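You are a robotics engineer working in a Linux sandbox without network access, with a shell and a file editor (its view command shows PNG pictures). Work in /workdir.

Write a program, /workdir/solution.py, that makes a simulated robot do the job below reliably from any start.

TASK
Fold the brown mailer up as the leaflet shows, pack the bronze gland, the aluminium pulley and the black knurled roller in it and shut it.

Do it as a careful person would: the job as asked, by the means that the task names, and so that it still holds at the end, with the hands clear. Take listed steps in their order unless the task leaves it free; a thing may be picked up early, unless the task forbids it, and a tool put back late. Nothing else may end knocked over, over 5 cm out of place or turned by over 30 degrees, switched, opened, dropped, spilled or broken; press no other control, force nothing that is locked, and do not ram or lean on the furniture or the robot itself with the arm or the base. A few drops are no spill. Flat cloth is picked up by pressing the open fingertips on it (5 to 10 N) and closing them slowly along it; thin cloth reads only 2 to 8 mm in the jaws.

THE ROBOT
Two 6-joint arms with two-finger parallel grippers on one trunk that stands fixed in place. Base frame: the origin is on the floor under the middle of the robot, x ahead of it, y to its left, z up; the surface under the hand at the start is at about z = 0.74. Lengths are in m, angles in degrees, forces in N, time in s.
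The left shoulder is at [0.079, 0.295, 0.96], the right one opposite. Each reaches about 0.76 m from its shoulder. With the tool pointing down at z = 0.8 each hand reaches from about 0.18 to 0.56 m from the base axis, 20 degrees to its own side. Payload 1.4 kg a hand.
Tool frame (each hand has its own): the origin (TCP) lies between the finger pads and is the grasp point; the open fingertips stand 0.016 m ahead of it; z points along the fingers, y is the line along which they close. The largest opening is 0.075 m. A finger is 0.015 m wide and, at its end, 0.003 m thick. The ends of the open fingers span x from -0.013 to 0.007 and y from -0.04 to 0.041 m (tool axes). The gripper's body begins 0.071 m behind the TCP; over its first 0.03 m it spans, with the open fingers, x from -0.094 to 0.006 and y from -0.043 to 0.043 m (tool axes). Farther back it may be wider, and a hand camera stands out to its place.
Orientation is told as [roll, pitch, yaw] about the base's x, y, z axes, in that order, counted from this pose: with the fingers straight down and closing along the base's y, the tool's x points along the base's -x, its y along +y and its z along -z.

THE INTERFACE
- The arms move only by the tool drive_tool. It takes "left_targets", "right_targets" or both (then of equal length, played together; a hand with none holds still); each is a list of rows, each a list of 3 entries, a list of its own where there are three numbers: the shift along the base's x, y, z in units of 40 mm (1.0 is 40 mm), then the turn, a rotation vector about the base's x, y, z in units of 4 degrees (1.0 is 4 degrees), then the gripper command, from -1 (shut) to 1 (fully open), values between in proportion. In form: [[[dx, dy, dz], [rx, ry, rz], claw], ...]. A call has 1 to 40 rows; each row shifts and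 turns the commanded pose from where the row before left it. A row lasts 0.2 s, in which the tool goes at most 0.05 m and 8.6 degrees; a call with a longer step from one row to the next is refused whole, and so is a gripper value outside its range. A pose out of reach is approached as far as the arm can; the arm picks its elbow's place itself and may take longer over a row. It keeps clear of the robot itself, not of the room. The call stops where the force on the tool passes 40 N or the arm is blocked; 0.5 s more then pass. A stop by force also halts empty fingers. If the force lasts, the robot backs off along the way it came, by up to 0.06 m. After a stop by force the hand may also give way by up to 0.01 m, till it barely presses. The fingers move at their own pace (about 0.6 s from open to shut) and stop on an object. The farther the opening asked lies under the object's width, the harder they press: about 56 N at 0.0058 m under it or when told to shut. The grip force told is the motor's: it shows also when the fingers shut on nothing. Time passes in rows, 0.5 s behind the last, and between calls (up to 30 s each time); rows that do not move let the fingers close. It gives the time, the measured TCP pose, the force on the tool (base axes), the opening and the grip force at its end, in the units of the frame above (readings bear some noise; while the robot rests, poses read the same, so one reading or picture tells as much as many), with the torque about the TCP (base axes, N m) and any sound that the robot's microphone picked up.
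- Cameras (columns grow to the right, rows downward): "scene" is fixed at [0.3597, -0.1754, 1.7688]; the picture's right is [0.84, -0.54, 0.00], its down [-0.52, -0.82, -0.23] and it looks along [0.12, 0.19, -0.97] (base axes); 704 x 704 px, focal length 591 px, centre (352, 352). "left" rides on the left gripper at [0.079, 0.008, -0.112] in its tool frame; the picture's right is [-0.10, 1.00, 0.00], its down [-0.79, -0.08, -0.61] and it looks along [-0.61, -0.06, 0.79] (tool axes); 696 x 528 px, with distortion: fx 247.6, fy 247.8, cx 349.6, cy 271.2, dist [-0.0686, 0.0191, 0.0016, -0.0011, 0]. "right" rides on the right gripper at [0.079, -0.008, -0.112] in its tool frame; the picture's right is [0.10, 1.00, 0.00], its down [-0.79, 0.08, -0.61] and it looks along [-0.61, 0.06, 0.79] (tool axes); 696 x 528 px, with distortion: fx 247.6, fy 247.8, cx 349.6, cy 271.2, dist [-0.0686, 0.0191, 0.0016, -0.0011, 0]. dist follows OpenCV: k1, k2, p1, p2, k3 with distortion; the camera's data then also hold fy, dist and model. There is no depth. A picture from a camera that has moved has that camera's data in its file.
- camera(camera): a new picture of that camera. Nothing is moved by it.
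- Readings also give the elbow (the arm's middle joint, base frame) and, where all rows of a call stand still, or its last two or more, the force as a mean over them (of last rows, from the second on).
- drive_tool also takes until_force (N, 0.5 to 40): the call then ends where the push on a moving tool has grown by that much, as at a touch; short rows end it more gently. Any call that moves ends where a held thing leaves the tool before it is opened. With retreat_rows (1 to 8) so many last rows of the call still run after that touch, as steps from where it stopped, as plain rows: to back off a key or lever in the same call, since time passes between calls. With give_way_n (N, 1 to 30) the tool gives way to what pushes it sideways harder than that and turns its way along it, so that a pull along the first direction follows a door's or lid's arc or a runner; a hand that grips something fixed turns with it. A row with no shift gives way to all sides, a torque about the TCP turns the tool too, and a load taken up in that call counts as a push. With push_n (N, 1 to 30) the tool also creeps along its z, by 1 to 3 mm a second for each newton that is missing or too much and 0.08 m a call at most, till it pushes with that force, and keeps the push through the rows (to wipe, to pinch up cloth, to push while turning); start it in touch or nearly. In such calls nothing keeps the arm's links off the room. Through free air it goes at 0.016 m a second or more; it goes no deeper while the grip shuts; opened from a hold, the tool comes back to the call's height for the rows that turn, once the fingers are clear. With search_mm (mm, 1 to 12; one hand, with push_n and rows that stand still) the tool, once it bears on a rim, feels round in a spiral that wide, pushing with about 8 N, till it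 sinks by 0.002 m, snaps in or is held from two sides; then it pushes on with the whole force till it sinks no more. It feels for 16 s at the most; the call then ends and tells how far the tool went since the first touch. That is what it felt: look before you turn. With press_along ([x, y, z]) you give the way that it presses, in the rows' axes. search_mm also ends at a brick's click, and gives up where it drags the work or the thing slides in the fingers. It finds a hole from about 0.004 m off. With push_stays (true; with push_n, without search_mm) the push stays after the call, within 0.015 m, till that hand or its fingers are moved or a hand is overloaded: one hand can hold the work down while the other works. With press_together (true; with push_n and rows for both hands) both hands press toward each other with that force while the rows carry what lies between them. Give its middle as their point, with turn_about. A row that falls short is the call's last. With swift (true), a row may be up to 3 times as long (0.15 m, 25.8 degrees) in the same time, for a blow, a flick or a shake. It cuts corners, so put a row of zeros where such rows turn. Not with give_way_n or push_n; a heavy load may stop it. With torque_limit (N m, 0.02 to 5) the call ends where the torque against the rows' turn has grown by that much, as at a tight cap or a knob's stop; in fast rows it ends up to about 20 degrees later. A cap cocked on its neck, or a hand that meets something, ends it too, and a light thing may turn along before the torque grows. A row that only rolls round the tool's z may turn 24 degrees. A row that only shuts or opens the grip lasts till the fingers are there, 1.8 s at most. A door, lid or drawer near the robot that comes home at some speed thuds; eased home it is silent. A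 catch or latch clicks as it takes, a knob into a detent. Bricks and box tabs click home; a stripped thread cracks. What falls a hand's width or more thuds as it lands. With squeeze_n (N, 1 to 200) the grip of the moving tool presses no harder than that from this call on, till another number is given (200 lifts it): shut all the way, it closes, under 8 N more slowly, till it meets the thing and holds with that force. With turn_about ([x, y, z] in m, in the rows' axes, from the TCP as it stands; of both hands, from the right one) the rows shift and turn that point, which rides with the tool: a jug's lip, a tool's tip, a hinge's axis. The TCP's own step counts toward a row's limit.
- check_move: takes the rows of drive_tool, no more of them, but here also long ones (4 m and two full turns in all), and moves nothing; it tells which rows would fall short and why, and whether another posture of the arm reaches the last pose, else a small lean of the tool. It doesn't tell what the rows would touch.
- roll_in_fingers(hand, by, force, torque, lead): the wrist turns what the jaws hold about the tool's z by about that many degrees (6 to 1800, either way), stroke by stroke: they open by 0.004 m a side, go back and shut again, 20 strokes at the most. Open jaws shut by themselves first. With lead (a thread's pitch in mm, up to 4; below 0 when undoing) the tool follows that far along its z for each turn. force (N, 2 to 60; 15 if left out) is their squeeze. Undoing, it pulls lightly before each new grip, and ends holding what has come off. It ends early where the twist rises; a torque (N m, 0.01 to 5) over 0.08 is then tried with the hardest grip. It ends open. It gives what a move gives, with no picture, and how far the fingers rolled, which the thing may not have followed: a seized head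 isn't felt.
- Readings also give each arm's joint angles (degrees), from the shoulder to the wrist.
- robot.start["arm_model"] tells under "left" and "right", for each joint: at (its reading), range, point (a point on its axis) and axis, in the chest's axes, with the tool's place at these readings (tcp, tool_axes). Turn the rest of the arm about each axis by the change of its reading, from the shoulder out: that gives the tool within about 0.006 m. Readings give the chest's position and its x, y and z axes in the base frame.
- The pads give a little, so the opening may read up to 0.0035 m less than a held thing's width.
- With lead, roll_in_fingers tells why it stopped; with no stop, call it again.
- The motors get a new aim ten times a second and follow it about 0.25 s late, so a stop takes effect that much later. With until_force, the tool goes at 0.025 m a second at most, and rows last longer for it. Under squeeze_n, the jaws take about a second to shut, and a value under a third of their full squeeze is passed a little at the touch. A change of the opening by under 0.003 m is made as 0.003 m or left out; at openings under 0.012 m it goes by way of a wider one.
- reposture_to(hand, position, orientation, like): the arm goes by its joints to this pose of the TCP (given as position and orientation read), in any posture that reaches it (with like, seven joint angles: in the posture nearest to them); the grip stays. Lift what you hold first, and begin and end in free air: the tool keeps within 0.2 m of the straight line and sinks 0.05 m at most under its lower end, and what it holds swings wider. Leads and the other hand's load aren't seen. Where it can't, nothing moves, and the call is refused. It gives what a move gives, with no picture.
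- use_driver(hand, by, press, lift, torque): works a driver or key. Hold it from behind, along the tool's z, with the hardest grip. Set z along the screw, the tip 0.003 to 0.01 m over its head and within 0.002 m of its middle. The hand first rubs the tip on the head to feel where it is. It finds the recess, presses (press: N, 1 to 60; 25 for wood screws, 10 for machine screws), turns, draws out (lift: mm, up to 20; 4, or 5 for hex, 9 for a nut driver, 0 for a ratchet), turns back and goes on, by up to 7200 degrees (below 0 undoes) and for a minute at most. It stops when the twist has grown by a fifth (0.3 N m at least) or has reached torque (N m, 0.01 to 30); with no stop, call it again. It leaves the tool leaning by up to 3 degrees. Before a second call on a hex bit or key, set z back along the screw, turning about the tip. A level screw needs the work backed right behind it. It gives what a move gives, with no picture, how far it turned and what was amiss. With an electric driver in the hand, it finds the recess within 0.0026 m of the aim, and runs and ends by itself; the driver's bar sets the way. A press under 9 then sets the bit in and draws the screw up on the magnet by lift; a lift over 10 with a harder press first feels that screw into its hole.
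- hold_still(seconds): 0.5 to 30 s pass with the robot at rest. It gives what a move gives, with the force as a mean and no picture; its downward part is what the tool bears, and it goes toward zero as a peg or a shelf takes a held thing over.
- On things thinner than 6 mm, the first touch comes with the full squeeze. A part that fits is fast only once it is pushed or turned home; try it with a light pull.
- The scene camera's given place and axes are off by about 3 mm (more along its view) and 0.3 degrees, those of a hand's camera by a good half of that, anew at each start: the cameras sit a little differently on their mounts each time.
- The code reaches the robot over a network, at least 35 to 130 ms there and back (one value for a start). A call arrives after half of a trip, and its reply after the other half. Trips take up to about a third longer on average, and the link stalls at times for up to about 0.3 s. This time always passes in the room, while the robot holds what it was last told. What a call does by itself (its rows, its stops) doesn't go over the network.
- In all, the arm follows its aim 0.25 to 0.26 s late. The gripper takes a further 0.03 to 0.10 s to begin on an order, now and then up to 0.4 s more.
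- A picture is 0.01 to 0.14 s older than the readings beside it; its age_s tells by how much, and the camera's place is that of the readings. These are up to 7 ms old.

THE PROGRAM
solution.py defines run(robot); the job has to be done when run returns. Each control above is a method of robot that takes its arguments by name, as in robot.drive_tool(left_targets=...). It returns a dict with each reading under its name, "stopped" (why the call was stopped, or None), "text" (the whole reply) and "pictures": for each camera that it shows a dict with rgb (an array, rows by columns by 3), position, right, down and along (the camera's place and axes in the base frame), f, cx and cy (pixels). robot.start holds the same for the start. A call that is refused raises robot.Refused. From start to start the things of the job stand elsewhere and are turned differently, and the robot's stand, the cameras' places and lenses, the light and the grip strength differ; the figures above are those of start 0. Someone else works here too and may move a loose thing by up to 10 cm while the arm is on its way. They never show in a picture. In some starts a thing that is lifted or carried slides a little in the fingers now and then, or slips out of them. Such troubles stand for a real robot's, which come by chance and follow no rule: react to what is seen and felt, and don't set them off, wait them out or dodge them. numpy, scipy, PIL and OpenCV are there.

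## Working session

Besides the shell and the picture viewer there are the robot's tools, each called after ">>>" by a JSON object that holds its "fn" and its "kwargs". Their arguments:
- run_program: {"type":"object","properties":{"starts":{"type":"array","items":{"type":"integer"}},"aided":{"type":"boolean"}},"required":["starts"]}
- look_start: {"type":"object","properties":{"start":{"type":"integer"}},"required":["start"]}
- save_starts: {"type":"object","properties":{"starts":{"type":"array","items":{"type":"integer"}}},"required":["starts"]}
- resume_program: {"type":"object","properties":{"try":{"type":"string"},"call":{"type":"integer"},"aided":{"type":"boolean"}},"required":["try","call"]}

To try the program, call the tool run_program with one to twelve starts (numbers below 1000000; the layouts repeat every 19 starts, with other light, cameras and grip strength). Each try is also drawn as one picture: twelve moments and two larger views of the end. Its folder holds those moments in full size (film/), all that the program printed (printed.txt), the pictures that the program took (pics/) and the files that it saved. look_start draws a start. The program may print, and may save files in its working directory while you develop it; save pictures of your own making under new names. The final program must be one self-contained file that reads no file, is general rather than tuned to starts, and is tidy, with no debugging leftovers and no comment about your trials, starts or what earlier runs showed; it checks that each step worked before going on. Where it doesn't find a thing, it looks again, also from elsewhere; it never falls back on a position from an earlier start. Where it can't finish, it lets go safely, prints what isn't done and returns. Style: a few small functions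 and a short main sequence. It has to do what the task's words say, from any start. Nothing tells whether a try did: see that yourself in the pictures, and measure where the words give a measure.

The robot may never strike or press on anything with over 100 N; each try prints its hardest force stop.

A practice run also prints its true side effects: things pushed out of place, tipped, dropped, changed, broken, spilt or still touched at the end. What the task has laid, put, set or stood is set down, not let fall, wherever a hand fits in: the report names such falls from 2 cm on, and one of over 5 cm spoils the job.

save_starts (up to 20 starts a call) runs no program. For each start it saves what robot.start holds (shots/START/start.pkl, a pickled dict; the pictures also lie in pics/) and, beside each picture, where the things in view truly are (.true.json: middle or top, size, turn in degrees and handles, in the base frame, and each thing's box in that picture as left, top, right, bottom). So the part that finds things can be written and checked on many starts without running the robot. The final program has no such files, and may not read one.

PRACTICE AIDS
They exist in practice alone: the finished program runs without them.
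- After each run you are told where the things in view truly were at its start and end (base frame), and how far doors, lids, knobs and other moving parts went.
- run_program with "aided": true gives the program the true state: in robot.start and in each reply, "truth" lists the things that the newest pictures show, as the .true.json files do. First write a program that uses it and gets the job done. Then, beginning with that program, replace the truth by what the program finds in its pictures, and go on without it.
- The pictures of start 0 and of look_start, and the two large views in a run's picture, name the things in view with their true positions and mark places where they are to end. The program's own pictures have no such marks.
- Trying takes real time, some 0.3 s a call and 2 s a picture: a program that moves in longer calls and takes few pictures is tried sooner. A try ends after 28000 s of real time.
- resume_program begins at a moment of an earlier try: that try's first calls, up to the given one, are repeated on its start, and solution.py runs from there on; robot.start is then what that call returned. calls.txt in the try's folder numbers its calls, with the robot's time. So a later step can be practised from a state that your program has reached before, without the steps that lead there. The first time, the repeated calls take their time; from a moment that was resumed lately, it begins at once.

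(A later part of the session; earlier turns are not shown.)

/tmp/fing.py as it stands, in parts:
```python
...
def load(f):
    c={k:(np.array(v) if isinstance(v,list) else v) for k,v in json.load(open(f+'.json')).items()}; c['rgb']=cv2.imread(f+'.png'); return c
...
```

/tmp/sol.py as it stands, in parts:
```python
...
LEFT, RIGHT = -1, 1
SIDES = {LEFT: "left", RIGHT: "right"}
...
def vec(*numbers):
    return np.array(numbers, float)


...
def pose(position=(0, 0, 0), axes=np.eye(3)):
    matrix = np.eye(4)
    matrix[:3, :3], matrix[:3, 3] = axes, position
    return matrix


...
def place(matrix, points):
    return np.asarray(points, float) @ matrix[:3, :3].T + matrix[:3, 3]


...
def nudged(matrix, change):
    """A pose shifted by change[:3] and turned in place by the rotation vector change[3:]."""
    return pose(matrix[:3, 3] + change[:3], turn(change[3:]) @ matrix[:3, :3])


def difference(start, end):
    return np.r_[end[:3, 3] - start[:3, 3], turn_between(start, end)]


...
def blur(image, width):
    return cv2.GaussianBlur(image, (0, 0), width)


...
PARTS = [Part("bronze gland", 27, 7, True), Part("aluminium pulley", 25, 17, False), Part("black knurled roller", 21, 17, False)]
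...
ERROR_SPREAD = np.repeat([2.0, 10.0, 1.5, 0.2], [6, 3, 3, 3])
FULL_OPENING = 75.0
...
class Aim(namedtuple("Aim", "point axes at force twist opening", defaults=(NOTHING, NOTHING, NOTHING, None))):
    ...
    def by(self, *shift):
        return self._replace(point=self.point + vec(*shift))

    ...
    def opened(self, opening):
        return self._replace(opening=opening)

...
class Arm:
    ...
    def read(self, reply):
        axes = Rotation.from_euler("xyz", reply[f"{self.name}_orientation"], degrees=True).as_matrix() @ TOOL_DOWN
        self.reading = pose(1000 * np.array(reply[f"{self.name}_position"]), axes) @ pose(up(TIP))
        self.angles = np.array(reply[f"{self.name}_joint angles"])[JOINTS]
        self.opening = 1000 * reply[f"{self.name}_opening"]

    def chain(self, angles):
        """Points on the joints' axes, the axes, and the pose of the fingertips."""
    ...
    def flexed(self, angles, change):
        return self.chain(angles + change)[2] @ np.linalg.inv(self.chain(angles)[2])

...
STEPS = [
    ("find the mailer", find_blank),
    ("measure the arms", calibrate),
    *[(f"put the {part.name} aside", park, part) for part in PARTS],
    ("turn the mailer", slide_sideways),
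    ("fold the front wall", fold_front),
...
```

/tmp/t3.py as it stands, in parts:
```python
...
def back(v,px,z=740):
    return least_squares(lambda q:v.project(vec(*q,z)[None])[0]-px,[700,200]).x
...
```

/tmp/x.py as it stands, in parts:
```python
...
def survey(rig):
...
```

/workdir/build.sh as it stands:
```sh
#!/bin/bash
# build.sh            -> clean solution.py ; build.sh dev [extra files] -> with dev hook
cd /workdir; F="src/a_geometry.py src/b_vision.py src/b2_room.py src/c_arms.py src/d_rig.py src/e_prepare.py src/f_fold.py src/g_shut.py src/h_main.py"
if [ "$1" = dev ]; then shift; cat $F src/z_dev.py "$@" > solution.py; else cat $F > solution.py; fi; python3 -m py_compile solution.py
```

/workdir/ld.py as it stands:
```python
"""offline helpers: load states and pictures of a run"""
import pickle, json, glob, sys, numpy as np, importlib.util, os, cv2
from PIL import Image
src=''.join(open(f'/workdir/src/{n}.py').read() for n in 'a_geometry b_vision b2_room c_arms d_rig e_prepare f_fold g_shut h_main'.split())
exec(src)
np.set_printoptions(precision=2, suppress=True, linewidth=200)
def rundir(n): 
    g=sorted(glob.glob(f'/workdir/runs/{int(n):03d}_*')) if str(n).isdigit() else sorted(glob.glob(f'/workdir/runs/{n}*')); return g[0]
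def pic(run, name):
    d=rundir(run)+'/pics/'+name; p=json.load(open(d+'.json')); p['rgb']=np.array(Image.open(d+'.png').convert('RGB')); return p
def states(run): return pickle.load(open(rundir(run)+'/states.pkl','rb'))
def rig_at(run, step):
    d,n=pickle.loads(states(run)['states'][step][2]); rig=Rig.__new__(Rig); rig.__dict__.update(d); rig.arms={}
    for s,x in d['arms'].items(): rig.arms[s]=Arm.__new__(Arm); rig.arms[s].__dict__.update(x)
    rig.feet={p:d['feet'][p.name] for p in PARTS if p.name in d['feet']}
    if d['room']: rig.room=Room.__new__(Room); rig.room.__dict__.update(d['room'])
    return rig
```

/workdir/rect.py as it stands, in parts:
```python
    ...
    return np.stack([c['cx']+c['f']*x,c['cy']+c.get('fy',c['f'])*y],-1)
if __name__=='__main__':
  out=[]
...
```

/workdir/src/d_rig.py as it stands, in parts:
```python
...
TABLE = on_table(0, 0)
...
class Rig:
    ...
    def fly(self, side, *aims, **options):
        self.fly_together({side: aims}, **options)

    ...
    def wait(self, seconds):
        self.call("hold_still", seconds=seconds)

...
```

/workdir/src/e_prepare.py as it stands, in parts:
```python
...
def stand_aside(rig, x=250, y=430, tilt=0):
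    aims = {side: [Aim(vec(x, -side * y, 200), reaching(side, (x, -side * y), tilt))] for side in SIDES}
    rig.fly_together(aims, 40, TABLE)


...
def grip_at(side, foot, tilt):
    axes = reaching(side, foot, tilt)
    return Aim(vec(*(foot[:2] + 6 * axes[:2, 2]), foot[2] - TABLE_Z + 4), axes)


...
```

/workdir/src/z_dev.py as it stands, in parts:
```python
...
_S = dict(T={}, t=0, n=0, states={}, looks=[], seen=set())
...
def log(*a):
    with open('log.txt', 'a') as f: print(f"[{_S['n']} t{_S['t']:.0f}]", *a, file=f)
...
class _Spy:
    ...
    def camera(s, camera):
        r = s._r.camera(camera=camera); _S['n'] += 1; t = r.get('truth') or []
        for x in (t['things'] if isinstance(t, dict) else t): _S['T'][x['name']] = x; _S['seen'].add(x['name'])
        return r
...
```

```bash
cd /workdir; cat > /tmp/t5.py <<'E'
exec(open('/workdir/ld.py').read())
D={}
for run in ('079_start19','079_start10','079_start4'):
  rig=rig_at(run,2); S=pickle.load(open(rundir(run)+'/survey.pkl','rb'))
  for side in SIDES:
    arm=rig.arms[side]; L=[]
    for d in S[side]:
        if d['ag'][1]<.8 or d['ag'][0]<20: continue
        spread=np.linalg.inv(d['info']+1e-4*np.eye(6))+np.diag(np.repeat([0.4,0.12],3)**2)
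        L.append((d['given'],d['angles'],d['seen'],np.linalg.cholesky(np.linalg.inv(spread)).T))
    D[run,side]=(arm,list(arm.sightings),L)
def grav(arm,a):
    piv,ax,tip=arm.chain(a); hand=place(tip,(-15,0,-120))
    ms=[(1.5,(piv[1]+piv[2])/2,2),(1.0,(piv[2]+piv[3])/2,3),(.4,piv[4],4),(1.0,hand,6)]
    return np.array([sum(np.cross((p-piv[j])/1000,(0,0,-9.8*m))@ax[j] for m,p,n in ms if j<n) for j in range(6)])
def model(kind,arm,g,a,e):
    q=e[:6].copy(); x=e[15:]
    if kind=='grav': q+=x*grav(arm,a)
    if kind=='scale': q+=x*(a-arm.zero)/60
    if kind=='back': q+=x*np.tanh(grav(arm,a)/.1)
    if kind=='sin': q+=x[:6]*np.sin(np.radians(a))+x[6:]*np.cos(np.radians(a))
    return pose(e[6:9])@arm.flexed(a,q)@g@nudged(np.eye(4),e[9:15])
if __name__=='__main__':
 for key,(arm,C,L) in D.items():
  print(key,len(L))
  for kind,n in (('none',0),('grav',6),('scale',6),('back',6),('sin',12)):
    sp=np.r_[ERROR_SPREAD,np.ones(n)]
    def f(e):
        each=[w@difference(model(kind,arm,g,a,e),s) for g,a,s,w in C+L]
        return np.concatenate([m/(1+m@m/60)**.25 for m in each]+[e/sp])
    s=least_squares(f,np.r_[arm.errors,np.zeros(n)],x_scale=sp,ftol=1e-3)
    R=np.array([difference(model(kind,arm,g,a,s.x),t) for g,a,t,w in C+L])
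    print('  ',kind,round(s.cost),np.abs(R).mean(0).round(2),s.x[:9].round(1),s.x[15:].round(2))
E
python3 /tmp/t5.py
```

```text
('079_start19', -1) 30
   none 437 [1.38 1.51 1.58 0.43 0.32 0.16] [ 0.8 -0.5  0.9 -2.7  2.4  0.3 -8.6  2.4  1.4] []
   grav 365 [1.27 1.57 1.53 0.43 0.24 0.15] [ 0.9 -1.7  1.  -2.7  2.3  0.3 -7.3  2.5  0.1] [0.   0.06 0.06 0.4  0.29 0.12]
   scale 368 [1.17 1.56 1.55 0.42 0.23 0.13] [ 0.8 -1.1  1.2 -2.9  2.3  0.2 -7.8  2.3  0.1] [-0.09  0.05 -0.45 -0.59 -0.22 -0.09]
   back 423 [1.38 1.52 1.5  0.42 0.29 0.16] [ 0.9 -0.3  0.6 -2.7  2.4  0.3 -8.8  2.6  1.8] [-0.   -0.08  0.16  0.12 -0.05  0.09]
   sin 342 [1.15 1.54 1.4  0.43 0.21 0.13] [ 0.4 -1.4  0.8 -2.5  2.1  0.3 -7.5  2.4 -0.6] [ 0.02  0.2   0.52 -0.57  0.18 -0.1   0.47  0.18  0.39  0.53  0.25 -0.07]
('079_start19', 1) 28
   none 404 [2.31 2.02 1.77 0.3  0.33 0.22] [-0.3 -0.4  1.   5.4 -0.9  1.  22.6 -0.  -2.6] []
   grav 335 [1.97 2.01 1.4  0.28 0.21 0.21] [-0.3 -1.2  0.2  5.5 -1.   1.  23.  -0.4 -3.7] [ 0.    0.06  0.15  0.36 -0.21  0.81]
   scale 366 [2.17 1.98 1.42 0.3  0.24 0.19] [-0.3 -1.2  1.6  5.1 -0.9  0.8 24.8  0.5 -4.3] [ 0.28  0.26 -0.34 -0.55  0.1  -0.11]
   back 376 [2.19 2.02 1.72 0.29 0.31 0.22] [-0.4 -0.3  0.6  5.3 -1.   0.9 22.  -0.2 -2.2] [-0.   -0.07  0.15  0.38 -0.05  0.17]
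   sin 331 [1.96 1.98 1.41 0.29 0.21 0.19] [-0.5 -0.8  1.8  4.9 -1.2  1.1 23.7 -0.1 -4.6] [ 0.2   0.22 -0.63 -0.13  0.27 -0.04  0.07 -0.42  0.46  1.13  0.02 -0.25]
('079_start10', -1) 27
   none 221 [1.24 1.18 1.07 0.28 0.27 0.19] [-0.7 -0.1  0.2 -0.6 -1.3 -3.9 -4.9 -4.2 -1.1] []
   grav 171 [1.06 1.12 0.97 0.28 0.23 0.19] [-0.6 -1.1  0.5 -0.6 -1.4 -3.9 -4.1 -3.7 -2. ] [ 0.    0.05 -0.03  0.49  0.29  0.08]
   scale 165 [1.06 1.16 0.95 0.28 0.24 0.18] [-0.7 -0.7  0.3 -0.6 -1.4 -4.  -4.2 -4.  -3.3] [-0.12  0.14 -0.32 -0.62 -0.21 -0.11]
   back 203 [1.2  1.18 1.02 0.28 0.23 0.2 ] [-0.6 -0.1  0.1 -0.6 -1.3 -3.9 -5.1 -3.6 -0.6] [-0.   -0.02  0.02  0.17  0.03  0.06]
   sin 157 [1.1  1.14 0.96 0.28 0.23 0.18] [-1.4 -1.   0.6 -0.6 -1.5 -3.9 -4.2 -4.1 -2.9] [ 0.12  0.29 -0.33 -0.28  0.09 -0.11  0.76  0.29  0.36  0.69  0.27 -0.09]
('079_start10', 1) 29
   none 262 [0.82 1.17 0.95 0.32 0.22 0.15] [-0.3 -0.6  1.3  2.3 -0.8  3.9 12.9 -6.9 -1.2] []
   grav 221 [0.74 1.14 0.94 0.31 0.13 0.15] [-0.2 -1.5  1.3  2.3 -0.8  4.  13.5 -7.  -2.7] [ 0.    0.05  0.04  0.29 -0.06 -0.34]
   scale 225 [0.76 1.19 0.83 0.31 0.15 0.15] [-0.3 -1.1  1.8  2.1 -0.8  3.9 14.4 -6.5 -3. ] [-0.09  0.04 -0.37 -0.27  0.01  0.01]
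   back 235 [0.79 1.13 0.87 0.31 0.19 0.15] [-0.2 -0.4  0.9  2.2 -0.8  3.9 12.4 -7.4 -0.9] [-0.   -0.11  0.24  0.28 -0.01 -0.03]
   sin 204 [0.72 1.17 0.88 0.31 0.17 0.14] [-0.5 -1.8  1.9  2.  -1.5  4.1 13.7 -6.9 -3.3] [-0.08  0.5  -0.4  -0.13  0.7   0.12  0.28  0.58  0.36  0.76  0.22 -0.18]
('079_start4', -1) 29
   none 263 [1.12 1.06 1.15 0.32 0.26 0.2 ] [-0.1  0.4  0.3  3.3  0.   1.5 16.2  7.4 -0. ] []
   grav 183 [0.84 1.01 1.03 0.31 0.17 0.19] [-0.1 -0.6  0.1  3.1 -0.1  1.6 17.   7.4 -0.1] [-0.    0.05  0.1   0.45  0.68  0.22]
   scale 201 [0.93 1.05 1.05 0.31 0.2  0.19] [-0.2 -0.3  0.8  3.  -0.1  1.5 17.5  7.2 -1.1] [-0.05 -0.01 -0.49 -0.55 -0.34 -0.08]
   back 238 [1.05 1.01 1.09 0.3  0.21 0.2 ] [-0.1  0.3  0.2  3.2 -0.   1.6 16.1  7.6  0.8] [0.   0.07 0.05 0.25 0.1  0.06]
   sin 179 [0.92 1.   1.16 0.31 0.19 0.17] [-0.3 -0.   0.9  3.2 -0.6  1.6 16.9  7.3 -1. ] [-0.07 -0.04 -0.36 -0.34  0.51 -0.07  0.17 -0.22  0.49  0.73  0.51 -0.14]
('079_start4', 1) 26
   none 292 [1.15 0.97 1.25 0.19 0.37 0.18] [-0.9 -0.   0.7  0.9 -1.8 -3.   5.8  9.2  1.4] []
   grav 226 [1.07 1.01 1.11 0.18 0.24 0.17] [-0.9 -1.2  1.3  0.9 -1.9 -3.   6.5  8.9  0.5] [-0.    0.08 -0.11  0.62  0.7   0.59]
   scale 219 [1.13 1.   1.05 0.18 0.24 0.18] [-1.  -0.6  0.9  0.6 -1.9 -3.2  6.4  9.3 -0.3] [-0.16  0.24 -0.35 -0.71 -0.37 -0.16]
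   back 260 [1.04 0.96 1.22 0.18 0.33 0.18] [-0.9 -0.   0.5  0.7 -1.8 -3.   5.5  9.   2.5] [ 0.   -0.    0.13  0.25  0.12  0.12]
   sin 220 [1.13 0.97 1.03 0.18 0.26 0.18] [-1.3 -0.2  0.9  1.3 -1.9 -3.1  5.7  9.  -0.2] [-0.11  0.15 -0.27 -0.53  0.03 -0.17  0.41 -0.35  0.33  0.3   0.43  0.01]
```

```bash
cd /workdir; python3 - <<'E'
from PIL import Image
import numpy as np
a=[Image.open(f'runs/078_start19/film/{n}').convert('RGB') for n in ('05_49s.png','06_60s.png')]
b=[Image.open(f'runs/078_start19/pics/{n}_left.png').convert('RGB').crop((0,0,696,300)) for n in ('055','062')]
print(a[0].size)
W=Image.new('RGB',(1400,1000)); 
for i in (0,1): W.paste(a[i].resize((700,700*a[i].size[1]//a[i].size[0])),(700*i,0)); W.paste(b[i],(700*i,700))
W.save('v/a.png')
E
grep SV runs/079_start10/log.txt runs/079_start4/log.txt | cut -d' ' -f3- | awk '{gsub(/\[/,"[ "); if ($5>58) print}' | cut -c1-150
```

```text
(640, 400)
SV -1 [   3.9  73.7  17.6  60.9  94.6 -66.6] [  1.2 -2.3 -3.7 -0.2  0.8 -0.3] [ 50.  1.]
SV 1 [  -7.7  66.7  47.4  25.9  58.9 -92.5] [ -0.9  4.9 -4.6  0.7  0.7  0.2] [ 27.3  0.8]
SV -1 [   4.8  60.7  43.9  43.6  94.8 -70.6] [  0.3  3.2 -0.6 -0.2  0.6 -0.1] [ 50.4  0.9]
SV 1 [  -8.8  71.7  37.6  33.5  58.5 -86.7] [  0.4  0.8 -4.1  0.4  0.8  0.3] [ 44.3  0.8]
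SV 1 [ 14.6 64.4 53.7 31.3 56.4 53.5] [  1.6 -0.6 -1.9  0.1  0.3 -0. ] [ 98.3  1. ]
SV 1 [ 17.7 79.  17.5 61.8 66.2 32.2] [ -5.9 -2.  -5.6 -0.4  1.1  0. ] [ 127.   1.]
```

View /workdir/v/a.png

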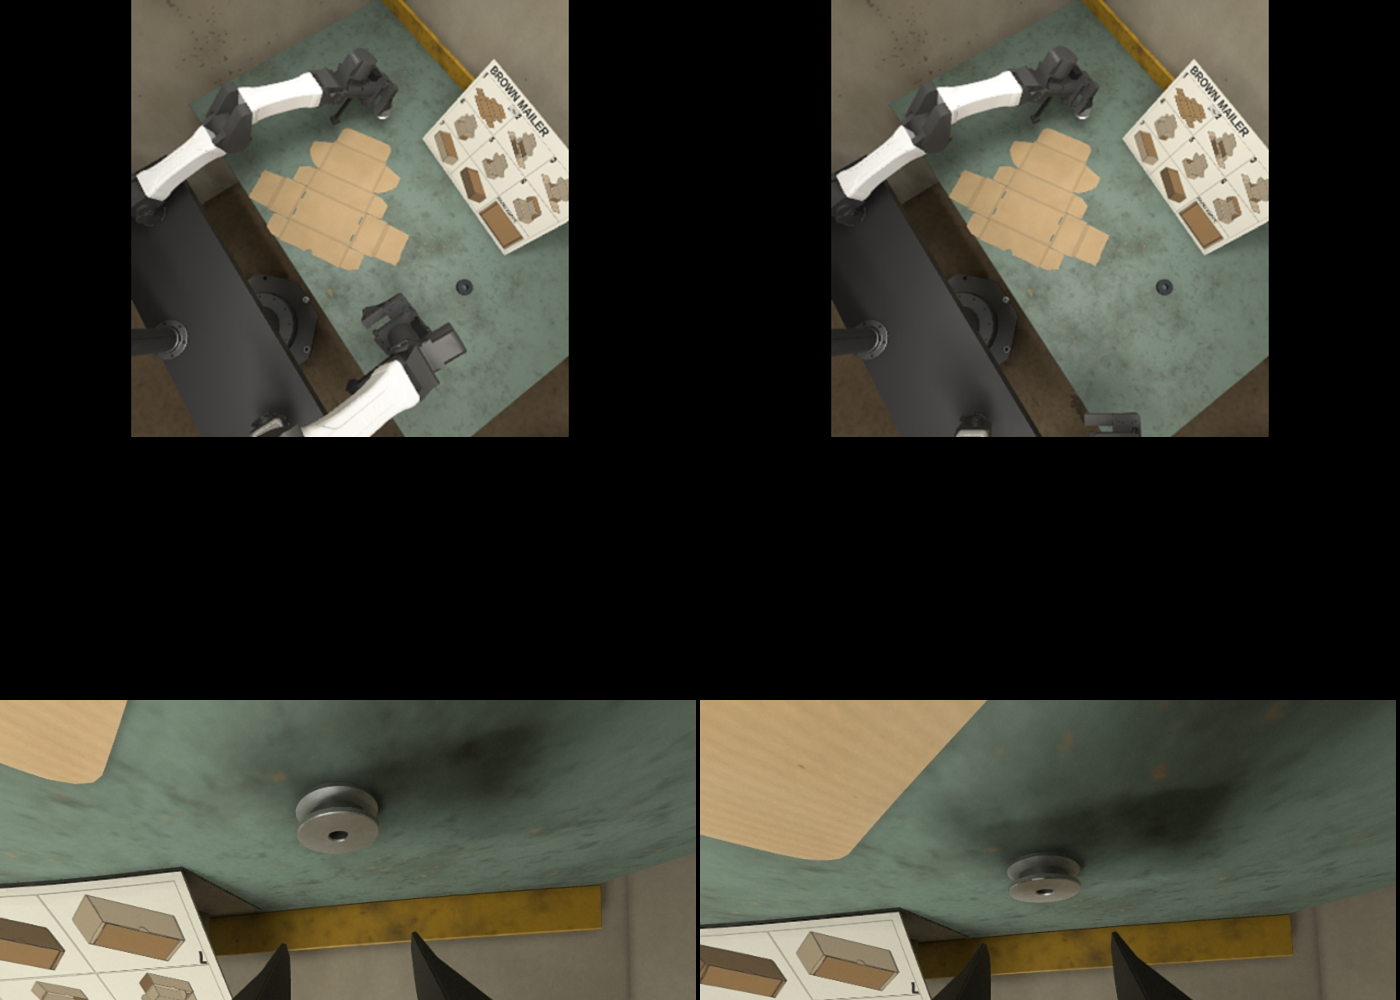

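```bash
cd /workdir; cat > /tmp/x.py <<'E'
UNTIL, TRIES = 1, 1
def probe(rig):
    foot = rig.feet[PARTS[1]]
    for shift, tilt in ((0, 52), (-40, 50), (-90, 42)):
        above = grip_at(LEFT, foot+vec(shift, 0, 0), tilt).back(25).opened(FULL_OPENING)
        rig.fly(LEFT, above.by(0, 0, 80), above.by(0, 0, 35), frame=TABLE)
        for w in (0, 0, 0, .5, 0, 1, 0, 3, 0, 0):
            if w: rig.wait(w)
            p = rig.robot.camera(camera='left')['pictures']['left']
            g = np.float32(p['rgb'][:230, 250:430]); m = blur(g[..., 0]-g[..., 1]+12-abs(g[..., 0]-g[..., 2]-14)*.3, 9)
            y, x = np.unravel_index(m.argmax(), m.shape)
            log('P', w, 1000*vec(*p['position']), p['age_s'], x, y, rig.arms[LEFT].angles, _S['r']['left_ft_force'])
        stand_aside(rig)
STEPS[1] = ('probe', probe)
E
./build.sh dev /tmp/x.py
```

```text
(no output)
```

>>> {"fn": "run_program", "kwargs": {"starts": [19]}}

```text
start 19: the program ran to its end; ended at 52 s after 47 calls; force stops 0; side effects: none; picture: runs/080_start19/film.png
truly, at the start (base frame, m): brown mailer middle [0.438, 0.074, 0.741], turned -60.0 degrees; bronze gland middle [0.469, 0.304, 0.748], turned 146.0 degrees; brown mailer inside top [0.442, 0.076, 0.743], turned -60.0 degrees; aluminium pulley middle [0.77, 0.261, 0.748], turned 176.0 degrees; black knurled roller middle [0.632, -0.307, 0.748], turned 83.0 degrees; brown mailer left inner wall middle [0.336, 0.25, 0.741], turned to 0.0 degrees (shut 90.0, open 0.0); brown mailer right front ear middle [0.423, -0.072, 0.741], turned to -0.0 degrees (shut 90.0, open 0.0); brown mailer left wall top middle [0.354, 0.22, 0.741], turned to 0.0 degrees (shut 90.0, open 0.0); brown mailer left outer wall middle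 [0.372, 0.188, 0.741], turned to -0.0 degrees (shut 90.0, open 0.0); brown mailer left front ear middle [0.305, 0.134, 0.741], turned to -0.0 degrees (shut 90.0, open 0.0); brown mailer front wall middle [0.363, 0.031, 0.741], turned to 0.0 degrees (shut 90.0, open 0.0); brown mailer left back ear middle [0.453, 0.22, 0.741], turned to 0.0 degrees (shut 90.0, open 0.0); brown mailer right outer wall middle [0.504, -0.04, 0.741], turned to -0.0 degrees (shut 90.0, open 0.0); brown mailer right wall top middle [0.522, -0.071, 0.741], turned to 0.0 degrees (shut 90.0, open 0.0); brown mailer right inner wall middle [0.54, -0.102, 0.741], turned to 0.0 degrees (shut 90.0, open 0.0); brown mailer left lid wing middle [0.532, 0.257, 0.741], turned to 0.0 degrees (shut 90.0, open 0.0)
truly, at the end (base frame, m): brown mailer middle [0.438, 0.074, 0.741], turned -60.0 degrees; bronze gland middle [0.469, 0.304, 0.748], turned 146.0 degrees; brown mailer inside top [0.442, 0.076, 0.743], turned -60.0 degrees; aluminium pulley middle [0.77, 0.261, 0.748], turned 176.0 degrees; black knurled roller middle [0.632, -0.307, 0.748], turned 83.0 degrees; brown mailer left inner wall middle [0.336, 0.25, 0.741], turned to 0.0 degrees (shut 90.0, open 0.0); brown mailer left wall top middle [0.354, 0.22, 0.741], turned to 0.0 degrees (shut 90.0, open 0.0); brown mailer left outer wall middle [0.372, 0.188, 0.741], turned to -0.0 degrees (shut 90.0, open 0.0); brown mailer left back ear middle [0.453, 0.22, 0.741], turned to 0.0 degrees (shut 90.0, open 0.0); brown mailer left front ear middle [0.305, 0.134, 0.741], turned to -0.0 degrees (shut 90.0, open 0.0); brown mailer left lid wing middle [0.532, 0.257, 0.741], turned to 0.0 degrees (shut 90.0, open 0.0); brown mailer right front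 ear middle [0.423, -0.072, 0.741], turned to -0.0 degrees (shut 90.0, open 0.0)
truly, parts that move: brown mailer left inner wall turns from 90 (shut) to 0 (open) degrees: 0 at the start, 0 to 0 on the way, 0 at the end; brown mailer right front ear turns from 90 (shut) to 0 (open) degrees: -0 at the start, -0 to -0 on the way, -0 at the end; brown mailer left wall top turns from 90 (shut) to 0 (open) degrees: 0 at the start, 0 to 0 on the way, 0 at the end; brown mailer left outer wall turns from 90 (shut) to 0 (open) degrees: -0 at the start, -0 to -0 on the way, -0 at the end; brown mailer left front ear turns from 90 (shut) to 0 (open) degrees: -0 at the start, -0 to -0 on the way, -0 at the end; brown mailer front wall turns from 90 (shut) to 0 (open) degrees: 0 at the start, 0 to 0 on the way, 0 at the end; brown mailer left back ear turns from 90 (shut) to 0 (open) degrees: 0 at the start, 0 to 0 on the way, 0 at the end; brown mailer right outer wall turns from 90 (shut) to 0 (open) degrees: -0 at the start, -0 to -0 on the way, -0 at the end
ALL DONE
k None t 52
```

```bash
cd /workdir; cat runs/080*/log.txt | cut -c1-170
```

```text
[0 t0] ===== 0 find the mailer k None
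[1 t2]   mv fly_together<stand_aside l [250. 430. 200.] e[-2.8 -1.   1. ] r [ 250. -430.  200.] e[-1.7 -0.5 -0.5]
[2 t2] PARTS find_blank<noted black [ 631. -305.] bronz [469. 308.] alumi [771. 264.]
[2 t2] ===== 1 probe k None
[3 t13]   mv fly_together<fly l [756.  264.8  54.4] e[2.3 1.3 7.2]
[4 t13] P 0 [609.  280.  815.3] 0.03 165 229 [ 2.9 73.5 40.2 13.5 90.3  0.3] [2.5, 0.2, 0.5]
[5 t13] P 0 [609.  280.  815.1] 0.033 174 229 [ 2.9 73.5 40.2 13.5 90.3  0.3] [2.5, 0.2, 0.5]
[6 t13] P 0 [608.8 280.3 814.6] 0.036 163 229 [ 2.9 73.5 40.2 13.5 90.3  0.3] [2.5, 0.2, 0.5]
[8 t14] P 0.5 [608.5 280.1 812.4] 0.025 179 229 [ 2.8 73.9 40.1 13.6 90.3  0.3] [-0.4, 0.2, 0.3]
[9 t14] P 0 [608.5 280.1 812.4] 0.028 177 229 [ 2.8 73.9 40.1 13.6 90.3  0.3] [-0.4, 0.2, 0.3]
[11 t16] P 1 [608.5 280.1 812.3] 0.041 179 229 [ 2.8 73.9 40.1 13.6 90.3  0.3] [-0.5, -0.3, 0.1]
[12 t16] P 0 [608.5 280.1 812.3] 0.044 179 229 [ 2.8 73.9 40.1 13.6 90.3  0.3] [-0.5, -0.3, 0.1]
[14 t20] P 3 [608.5 280.  812.3] 0.046 179 229 [ 2.9 73.9 40.1 13.6 90.3  0.3] [-2.0, 0.2, 0.4]
[15 t20] P 0 [608.5 280.  812.3] 0.04 179 229 [ 2.9 73.9 40.1 13.6 90.3  0.3] [-2.0, 0.2, 0.4]
[16 t20] P 0 [608.5 280.  812.3] 0.02 179 229 [ 2.9 73.9 40.1 13.6 90.3  0.3] [-2.0, 0.2, 0.4]
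[17 t23]   mv fly_together<stand_aside l [250. 430. 200.] e[ 4.1 -0.8 -5.4] r [ 250. -430.  200.] e[-1.3 -0.5 -0.3]
[18 t28]   mv fly_together<fly l [716.5 264.8  55.1] e[0.8 1.8 2.7]
[19 t28] P 0 [569.3 282.5 819. ] 0.032 0 9 [ 2.9 62.1 61.9  6.  89.8 -0.2] [0.9, 0.8, -0.1]
[20 t28] P 0 [569.3 282.5 819.1] 0.045 0 10 [ 2.9 62.1 61.9  6.  89.8 -0.2] [0.9, 0.8, -0.1]
[21 t28] P 0 [569.3 282.5 819.1] 0.015 0 8 [ 2.9 62.1 61.9  6.  89.8 -0.2] [0.9, 0.8, -0.1]
[23 t29] P 0.5 [569.2 282.5 819. ] 0.037 0 13 [ 2.9 62.1 61.8  6.  89.8 -0.1] [0.2, 0.1, -0.2]
[24 t29] P 0 [569.2 282.5 819. ] 0.04 0 0 [ 2.9 62.1 61.8  6.  89.8 -0.1] [0.2, 0.1, -0.2]
[26 t31] P 1 [569.2 282.5 818.9] 0.019 0 10 [ 2.9 62.1 61.9  6.  89.8 -0.1] [-0.3, 0.2, 1.2]
[27 t31] P 0 [569.2 282.5 818.9] 0.023 0 0 [ 2.9 62.1 61.9  6.  89.8 -0.1] [-0.3, 0.2, 1.2]
[29 t34] P 3 [569.1 282.4 818.8] 0.048 0 12 [ 2.9 62.1 61.9  6.  89.8 -0.2] [-0.8, 0.1, 0.3]
[30 t34] P 0 [569.1 282.4 818.7] 0.019 0 9 [ 2.9 62.1 61.9  6.  89.8 -0.2] [-0.8, 0.1, 0.3]
[31 t34] P 0 [569.1 282.4 818.7] 0.022 0 8 [ 2.9 62.1 61.9  6.  89.8 -0.2] [-0.8, 0.1, 0.3]
[32 t38]   mv fly_together<stand_aside l [250. 430. 200.] e[-1.3 -2.5 -5.9] r [ 250. -430.  200.] e[-0.9 -0.5 -0.9]
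[33 t42]   mv fly_together<fly l [668.3 264.7  57.6] e[-1.3  2.2  4.8]
[34 t42] P 0 [523.5 283.  844.2] 0.033 0 158 [ 3.  54.2 70.9 12.8 89.8  0. ] [0.0, 0.6, 0.6]
[35 t42] P 0 [523.5 283.1 844.3] 0.037 0 159 [ 3.  54.2 70.9 12.8 89.8  0. ] [0.0, 0.6, 0.6]
[36 t42] P 0 [523.5 283.1 844.3] 0.03 0 159 [ 3.  54.2 70.9 12.8 89.8  0. ] [0.0, 0.6, 0.6]
[38 t43] P 0.5 [523.5 283.1 844.3] 0.042 0 158 [ 3.  54.2 70.9 12.9 89.8  0. ] [-0.5, 0.3, 0.6]
[39 t43] P 0 [523.5 283.1 844.3] 0.035 0 159 [ 3.  54.2 70.9 12.9 89.8  0. ] [-0.5, 0.3, 0.6]
[41 t45] P 1 [523.4 283.1 844.2] 0.034 0 159 [ 3.  54.2 70.9 12.9 89.8  0. ] [-0.2, 0.2, -0.8]
[42 t45] P 0 [523.4 283.1 844.2] 0.028 0 159 [ 3.  54.2 70.9 12.9 89.8  0. ] [-0.2, 0.2, -0.8]
[44 t48] P 3 [523.3 283.  844. ] 0.02 0 160 [ 3.  54.2 71.  12.9 89.8  0. ] [-0.4, -0.3, 0.2]
[45 t48] P 0 [523.3 283.  844. ] 0.047 0 159 [ 3.  54.2 71.  12.9 89.8  0. ] [-0.4, -0.3, 0.2]
[46 t48] P 0 [523.3 283.  844. ] 0.027 0 158 [ 3.  54.2 71.  12.9 89.8  0. ] [-0.4, -0.3, 0.2]
[47 t52]   mv fly_together<stand_aside l [250. 430. 200.] e[ 0.8 -1.  -5.9] r [ 250. -430.  200.] e[-0.4  0.5 -0.2]
[47 t52] ERRORS [0. 0. 0. 0. 0. 0. 0. 0. 0. 0. 0. 0. 0. 0. 0.] [0. 0. 0. 0. 0. 0. 0. 0. 0. 0. 0. 0. 0. 0. 0.] edge 280.0 limit [784. 796. 804. 816. 896.]
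[47 t52] END
```

```bash
cd /workdir; python3 - <<'E'
from PIL import Image
import numpy as np, glob
f=sorted(glob.glob('runs/080_start19/pics/*_left.png'))[1:]
print(len(f))
W=Image.new('RGB',(1400,3*260))
for i,n in enumerate(f[:30]): W.paste(Image.open(n).crop((270,60,410,320)),(140*(i%10),260*(i//10)))
W.save('v/a.png')
E
```

```text
30
```

View /workdir/v/a.png

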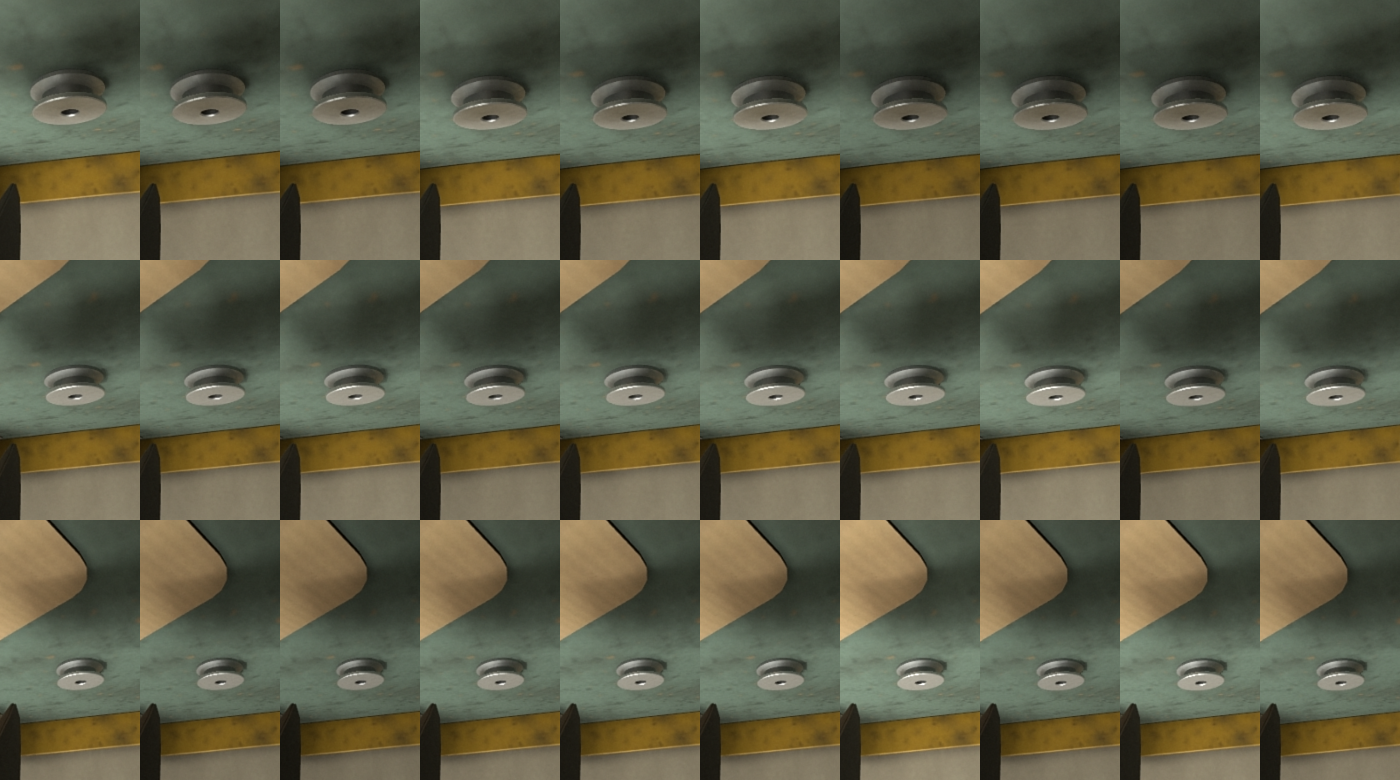

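```bash
cd /workdir; cat > /tmp/x.py <<'E'
UNTIL, TRIES = 2, 1
def probe(rig):
    foot = rig.feet[PARTS[1]]
    for shift, tilt in ((0, 52), (0, 52), (0, 52)):
        stand_aside(rig)
        above = grip_at(LEFT, foot+vec(shift, 0, 0), tilt).back(25).opened(FULL_OPENING)
        rig.fly(LEFT, above.by(0, 0, 80), above.by(0, 0, 35), frame=TABLE)
        print(_S['r']['text'][:600].replace('\n', ' | ')) if not _S.get('once') else 0; _S['once'] = 1
        for w in (0, 0, 0, 0, 0, 0, .5, 0, 1, 0):
            if w: rig.wait(w)
            p = rig.robot.camera(camera='left')['pictures']['left']
            log('P', w, 1000*vec(*p['position']), p['age_s'], rig.arms[LEFT].angles, _S['r']['left_ft_force'])
STEPS[2] = ('probe', probe)
E
./build.sh dev /tmp/x.py
```

```text
(no output)
```

>>> {"fn": "run_program", "kwargs": {"starts": [19], "aided": true}}

```text
start 19: the program ran to its end; ended at 65 s after 71 calls; force stops 0; side effects: none; picture: runs/081_start19/film.png
truly, at the start (base frame, m): brown mailer middle [0.438, 0.074, 0.741], turned -60.0 degrees; bronze gland middle [0.469, 0.304, 0.748], turned 146.0 degrees; brown mailer inside top [0.442, 0.076, 0.743], turned -60.0 degrees; aluminium pulley middle [0.77, 0.261, 0.748], turned 176.0 degrees; black knurled roller middle [0.632, -0.307, 0.748], turned 83.0 degrees; brown mailer left inner wall middle [0.336, 0.25, 0.741], turned to 0.0 degrees (shut 90.0, open 0.0); brown mailer right front ear middle [0.423, -0.072, 0.741], turned to -0.0 degrees (shut 90.0, open 0.0); brown mailer left wall top middle [0.354, 0.22, 0.741], turned to 0.0 degrees (shut 90.0, open 0.0); brown mailer left outer wall middle [0.372, 0.188, 0.741], turned to -0.0 degrees (shut 90.0, open 0.0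); brown mailer left front ear middle [0.305, 0.134, 0.741], turned to -0.0 degrees (shut 90.0, open 0.0); brown mailer front wall middle [0.363, 0.031, 0.741], turned to 0.0 degrees (shut 90.0, open 0.0); brown mailer left back ear middle [0.453, 0.22, 0.741], turned to 0.0 degrees (shut 90.0, open 0.0); brown mailer right outer wall middle [0.504, -0.04, 0.741], turned to -0.0 degrees (shut 90.0, open 0.0); brown mailer right wall top middle [0.522, -0.071, 0.741], turned to 0.0 degrees (shut 90.0, open 0.0); brown mailer right inner wall middle [0.54, -0.102, 0.741], turned to 0.0 degrees (shut 90.0, open 0.0); brown mailer left lid wing middle [0.532, 0.257, 0.741], turned to 0.0 degrees (shut 90.0, open 0.0)
truly, at the end (base frame, m): brown mailer middle [0.438, 0.074, 0.741], turned -60.0 degrees; bronze gland middle [0.469, 0.304, 0.748], turned 146.0 degrees; brown mailer inside top [0.442, 0.076, 0.743], turned -60.0 degrees; aluminium pulley middle [0.77, 0.261, 0.748], turned 176.0 degrees; black knurled roller middle [0.632, -0.307, 0.748], turned 83.0 degrees; brown mailer tuck flap middle [0.658, 0.201, 0.741], turned to -0.0 degrees (shut 90.0, open 0.0); brown mailer lid middle [0.588, 0.16, 0.741], turned to -0.0 degrees (shut 90.0, open 0.0); brown mailer left lid wing middle [0.532, 0.257, 0.741], turned to 0.0 degrees (shut 90.0, open 0.0); brown mailer right lid wing middle [0.643, 0.064, 0.741], turned to 0.0 degrees (shut 90.0, open 0.0); brown mailer back wall middle [0.514, 0.118, 0.741], turned to -0.0 degrees (shut 90.0, open 0.0); brown mailer left back ear middle [0.453, 0.22, 0.741], turned to 0.0 degrees (shut 90.0, open 0.0); brown mailer right back ear middle [0.572, 0.014, 0.741], turned to 0.0 degrees (shut 90.0, open 0.0); brown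 mailer left outer wall middle [0.372, 0.188, 0.741], turned to -0.0 degrees (shut 90.0, open 0.0); leaflet middle [0.894, -0.102, 0.873], turned -95.0 degrees; brown mailer right outer wall middle [0.504, -0.04, 0.741], turned to -0.0 degrees (shut 90.0, open 0.0); brown mailer left wall top middle [0.354, 0.22, 0.741], turned to 0.0 degrees (shut 90.0, open 0.0)
truly, parts that move: brown mailer left inner wall turns from 90 (shut) to 0 (open) degrees: 0 at the start, 0 to 0 on the way, 0 at the end; brown mailer right front ear turns from 90 (shut) to 0 (open) degrees: -0 at the start, -0 to -0 on the way, -0 at the end; brown mailer left wall top turns from 90 (shut) to 0 (open) degrees: 0 at the start, 0 to 0 on the way, 0 at the end; brown mailer left outer wall turns from 90 (shut) to 0 (open) degrees: -0 at the start, -0 to -0 on the way, -0 at the end; brown mailer left front ear turns from 90 (shut) to 0 (open) degrees: -0 at the start, -0 to -0 on the way, -0 at the end; brown mailer front wall turns from 90 (shut) to 0 (open) degrees: 0 at the start, 0 to 0 on the way, 0 at the end; brown mailer left back ear turns from 90 (shut) to 0 (open) degrees: 0 at the start, 0 to 0 on the way, 0 at the end; brown mailer right outer wall turns from 90 (shut) to 0 (open) degrees: -0 at the start, -0 to -0 on the way, -0 at the end
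time: 39.5 | left_position: [0.7481, 0.2694, 0.8021] | left_orientation: [-2.1, -50.1, -2.2] | left_ft_force: [3.3, 0.3, -0.8] | left_moment: [0.01, 0.05, -0.02] | left_opening: 0.0749 | left_grip_force: 0.1 | left_joint angles: [2.0, 81.0, 0.0, 25.4, 23.5, 87.7, -0.1] | left_elbow: [0.341, 0.2899, 1.0012] | right_position: [0.2489, -0.4467, 0.9541] | right_orientation: [-1.0, -5.9, -33.2] | right_ft_force: [-0.2, 0.6, -0.2] | right_moment: [-0.03, -0.02, 0.03] | right_opening: 0.0749 | right_grip_force: 0.1 | right_joint angles: [-36.8, -2.9, 0.0, 112.5, 64.4, 90.7, -3.6] | right_elbow: [0.066, -0.3038, 1.2239] | left joints 
ALL DONE
k None t 65
```

```bash
cd /workdir; sed -n '/===== 2/,$p' runs/081*/log.txt | cut -c1-170;  python3 - <<'E'
from PIL import Image
import numpy as np, glob
f=sorted(glob.glob('runs/081_start19/pics/*_left.png'))[-30:]
W=Image.new('RGB',(1400,3*260))
for i,n in enumerate(f[:30]): W.paste(Image.open(n).crop((270,60,410,320)),(140*(i%10),260*(i//10)))
W.save('v/a.png')
E
```

```text
[29 t33] ===== 2 probe k None
[30 t35]   mv fly_together<stand_aside l [250. 430. 200.] e[ 1.2 -0.5 -2.8] r [ 250. -430.  200.] e[ 1.9  3.1 -3.5]
[31 t40]   mv fly_together<fly l [756.  264.8  54.4] e[2.6 3.5 8.1]
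[32 t40] P 0 [611.7 286.7 811.5] 0.023 [ 2.  81.  25.4 23.5 87.7 -0.1] [3.3, 0.3, -0.8]
[33 t40] P 0 [611.3 288.3 811.1] 0.026 [ 2.  81.  25.4 23.5 87.7 -0.1] [3.3, 0.3, -0.8]
[34 t40] P 0 [611.2 288.4 810.8] 0.02 [ 2.  81.  25.4 23.5 87.7 -0.1] [3.3, 0.3, -0.8]
[35 t40] P 0 [611.9 287.6 811.8] 0.033 [ 2.  81.  25.4 23.5 87.7 -0.1] [3.3, 0.3, -0.8]
[36 t40] P 0 [613.  287.4 813. ] 0.027 [ 2.  81.  25.4 23.5 87.7 -0.1] [3.3, 0.3, -0.8]
[37 t40] P 0 [613.9 287.4 814.3] 0.03 [ 2.  81.  25.4 23.5 87.7 -0.1] [3.3, 0.3, -0.8]
[39 t41] P 0.5 [612.1 287.2 811.7] 0.042 [ 1.9 81.  25.5 23.5 87.7 -0.1] [2.0, 0.1, 0.6]
[40 t41] P 0 [612.1 287.2 811.7] 0.045 [ 1.9 81.  25.5 23.5 87.7 -0.1] [2.0, 0.1, 0.6]
[42 t43] P 1 [612.  287.2 811.6] 0.024 [ 1.9 81.  25.5 23.5 87.7 -0.1] [1.4, 0.0, 0.4]
[43 t43] P 0 [612.  287.2 811.6] 0.028 [ 1.9 81.  25.5 23.5 87.7 -0.1] [1.4, 0.0, 0.4]
[44 t46]   mv fly_together<stand_aside l [250. 430. 200.] e[-1.1 -1.1 -6.3] r [ 250. -430.  200.] e[ 1.3  1.2 -4. ]
[45 t51]   mv fly_together<fly l [756.  264.8  54.4] e[ 1.8  0.6 10.7]
[46 t51] P 0 [612.4 284.4 814.4] 0.017 [ 2.2 78.8 29.7 20.9 87.5  0.1] [0.2, 0.0, 0.7]
[47 t51] P 0 [613.2 284.3 815.1] 0.02 [ 2.2 78.8 29.7 20.9 87.5  0.1] [0.2, 0.0, 0.7]
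[48 t51] P 0 [612.4 284.3 814.3] 0.047 [ 2.2 78.8 29.7 20.9 87.5  0.1] [0.2, 0.0, 0.7]
[49 t51] P 0 [611.8 284.2 813.6] 0.017 [ 2.2 78.8 29.7 20.9 87.5  0.1] [0.2, 0.0, 0.7]
[50 t51] P 0 [611.7 284.3 813.5] 0.044 [ 2.2 78.8 29.7 20.9 87.5  0.1] [0.2, 0.0, 0.7]
[51 t51] P 0 [611.7 284.3 813.5] 0.037 [ 2.2 78.8 29.7 20.9 87.5  0.1] [0.2, 0.0, 0.7]
[53 t52] P 0.5 [611.6 284.2 813.3] 0.035 [ 2.2 78.8 29.6 20.9 87.5  0.1] [0.5, -0.3, 1.2]
[54 t52] P 0 [611.6 284.2 813.3] 0.029 [ 2.2 78.8 29.6 20.9 87.5  0.1] [0.5, -0.3, 1.2]
[56 t54] P 1 [611.5 284.2 813.1] 0.018 [ 2.2 78.8 29.7 20.9 87.5  0.1] [1.6, -0.3, 0.9]
[57 t54] P 0 [611.5 284.2 813.1] 0.045 [ 2.2 78.8 29.7 20.9 87.5  0.1] [1.6, -0.3, 0.9]
[58 t57]   mv fly_together<stand_aside l [250. 430. 200.] e[ -1.9  -2.4 -13. ] r [ 250. -430.  200.] e[ 2.   1.2 -2.6]
[59 t62]   mv fly_together<fly l [756.  264.8  54.4] e[ 2.5  1.2 16. ]
[60 t62] P 0 [612.9 284.3 819.7] 0.034 [ 2.1 78.9 28.3 22.2 87.5  0.3] [1.1, 0.4, 0.8]
[61 t62] P 0 [613.7 284.2 820.9] 0.037 [ 2.1 78.9 28.3 22.2 87.5  0.3] [1.1, 0.4, 0.8]
[62 t62] P 0 [613.9 284.2 821.2] 0.03 [ 2.1 78.9 28.3 22.2 87.5  0.3] [1.1, 0.4, 0.8]
[63 t62] P 0 [613.8 284.2 821. ] 0.024 [ 2.1 78.9 28.3 22.2 87.5  0.3] [1.1, 0.4, 0.8]
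[64 t62] P 0 [612.5 284.4 819.3] 0.017 [ 2.1 78.9 28.3 22.2 87.5  0.3] [1.1, 0.4, 0.8]
[65 t62] P 0 [612.  284.4 818.5] 0.044 [ 2.1 78.9 28.3 22.2 87.5  0.3] [1.1, 0.4, 0.8]
[67 t63] P 0.5 [611.8 284.4 818.2] 0.032 [ 2.1 78.9 28.4 22.2 87.6  0.3] [0.1, -0.2, 1.1]
[68 t63] P 0 [611.8 284.4 818.2] 0.026 [ 2.1 78.9 28.4 22.2 87.6  0.3] [0.1, -0.2, 1.1]
[70 t65] P 1 [611.7 284.3 818. ] 0.038 [ 2.1 78.9 28.4 22.2 87.6  0.3] [1.0, 0.2, 0.7]
[71 t65] P 0 [611.7 284.3 818. ] 0.032 [ 2.1 78.9 28.4 22.2 87.6  0.3] [1.0, 0.2, 0.7]
[71 t65] END
```

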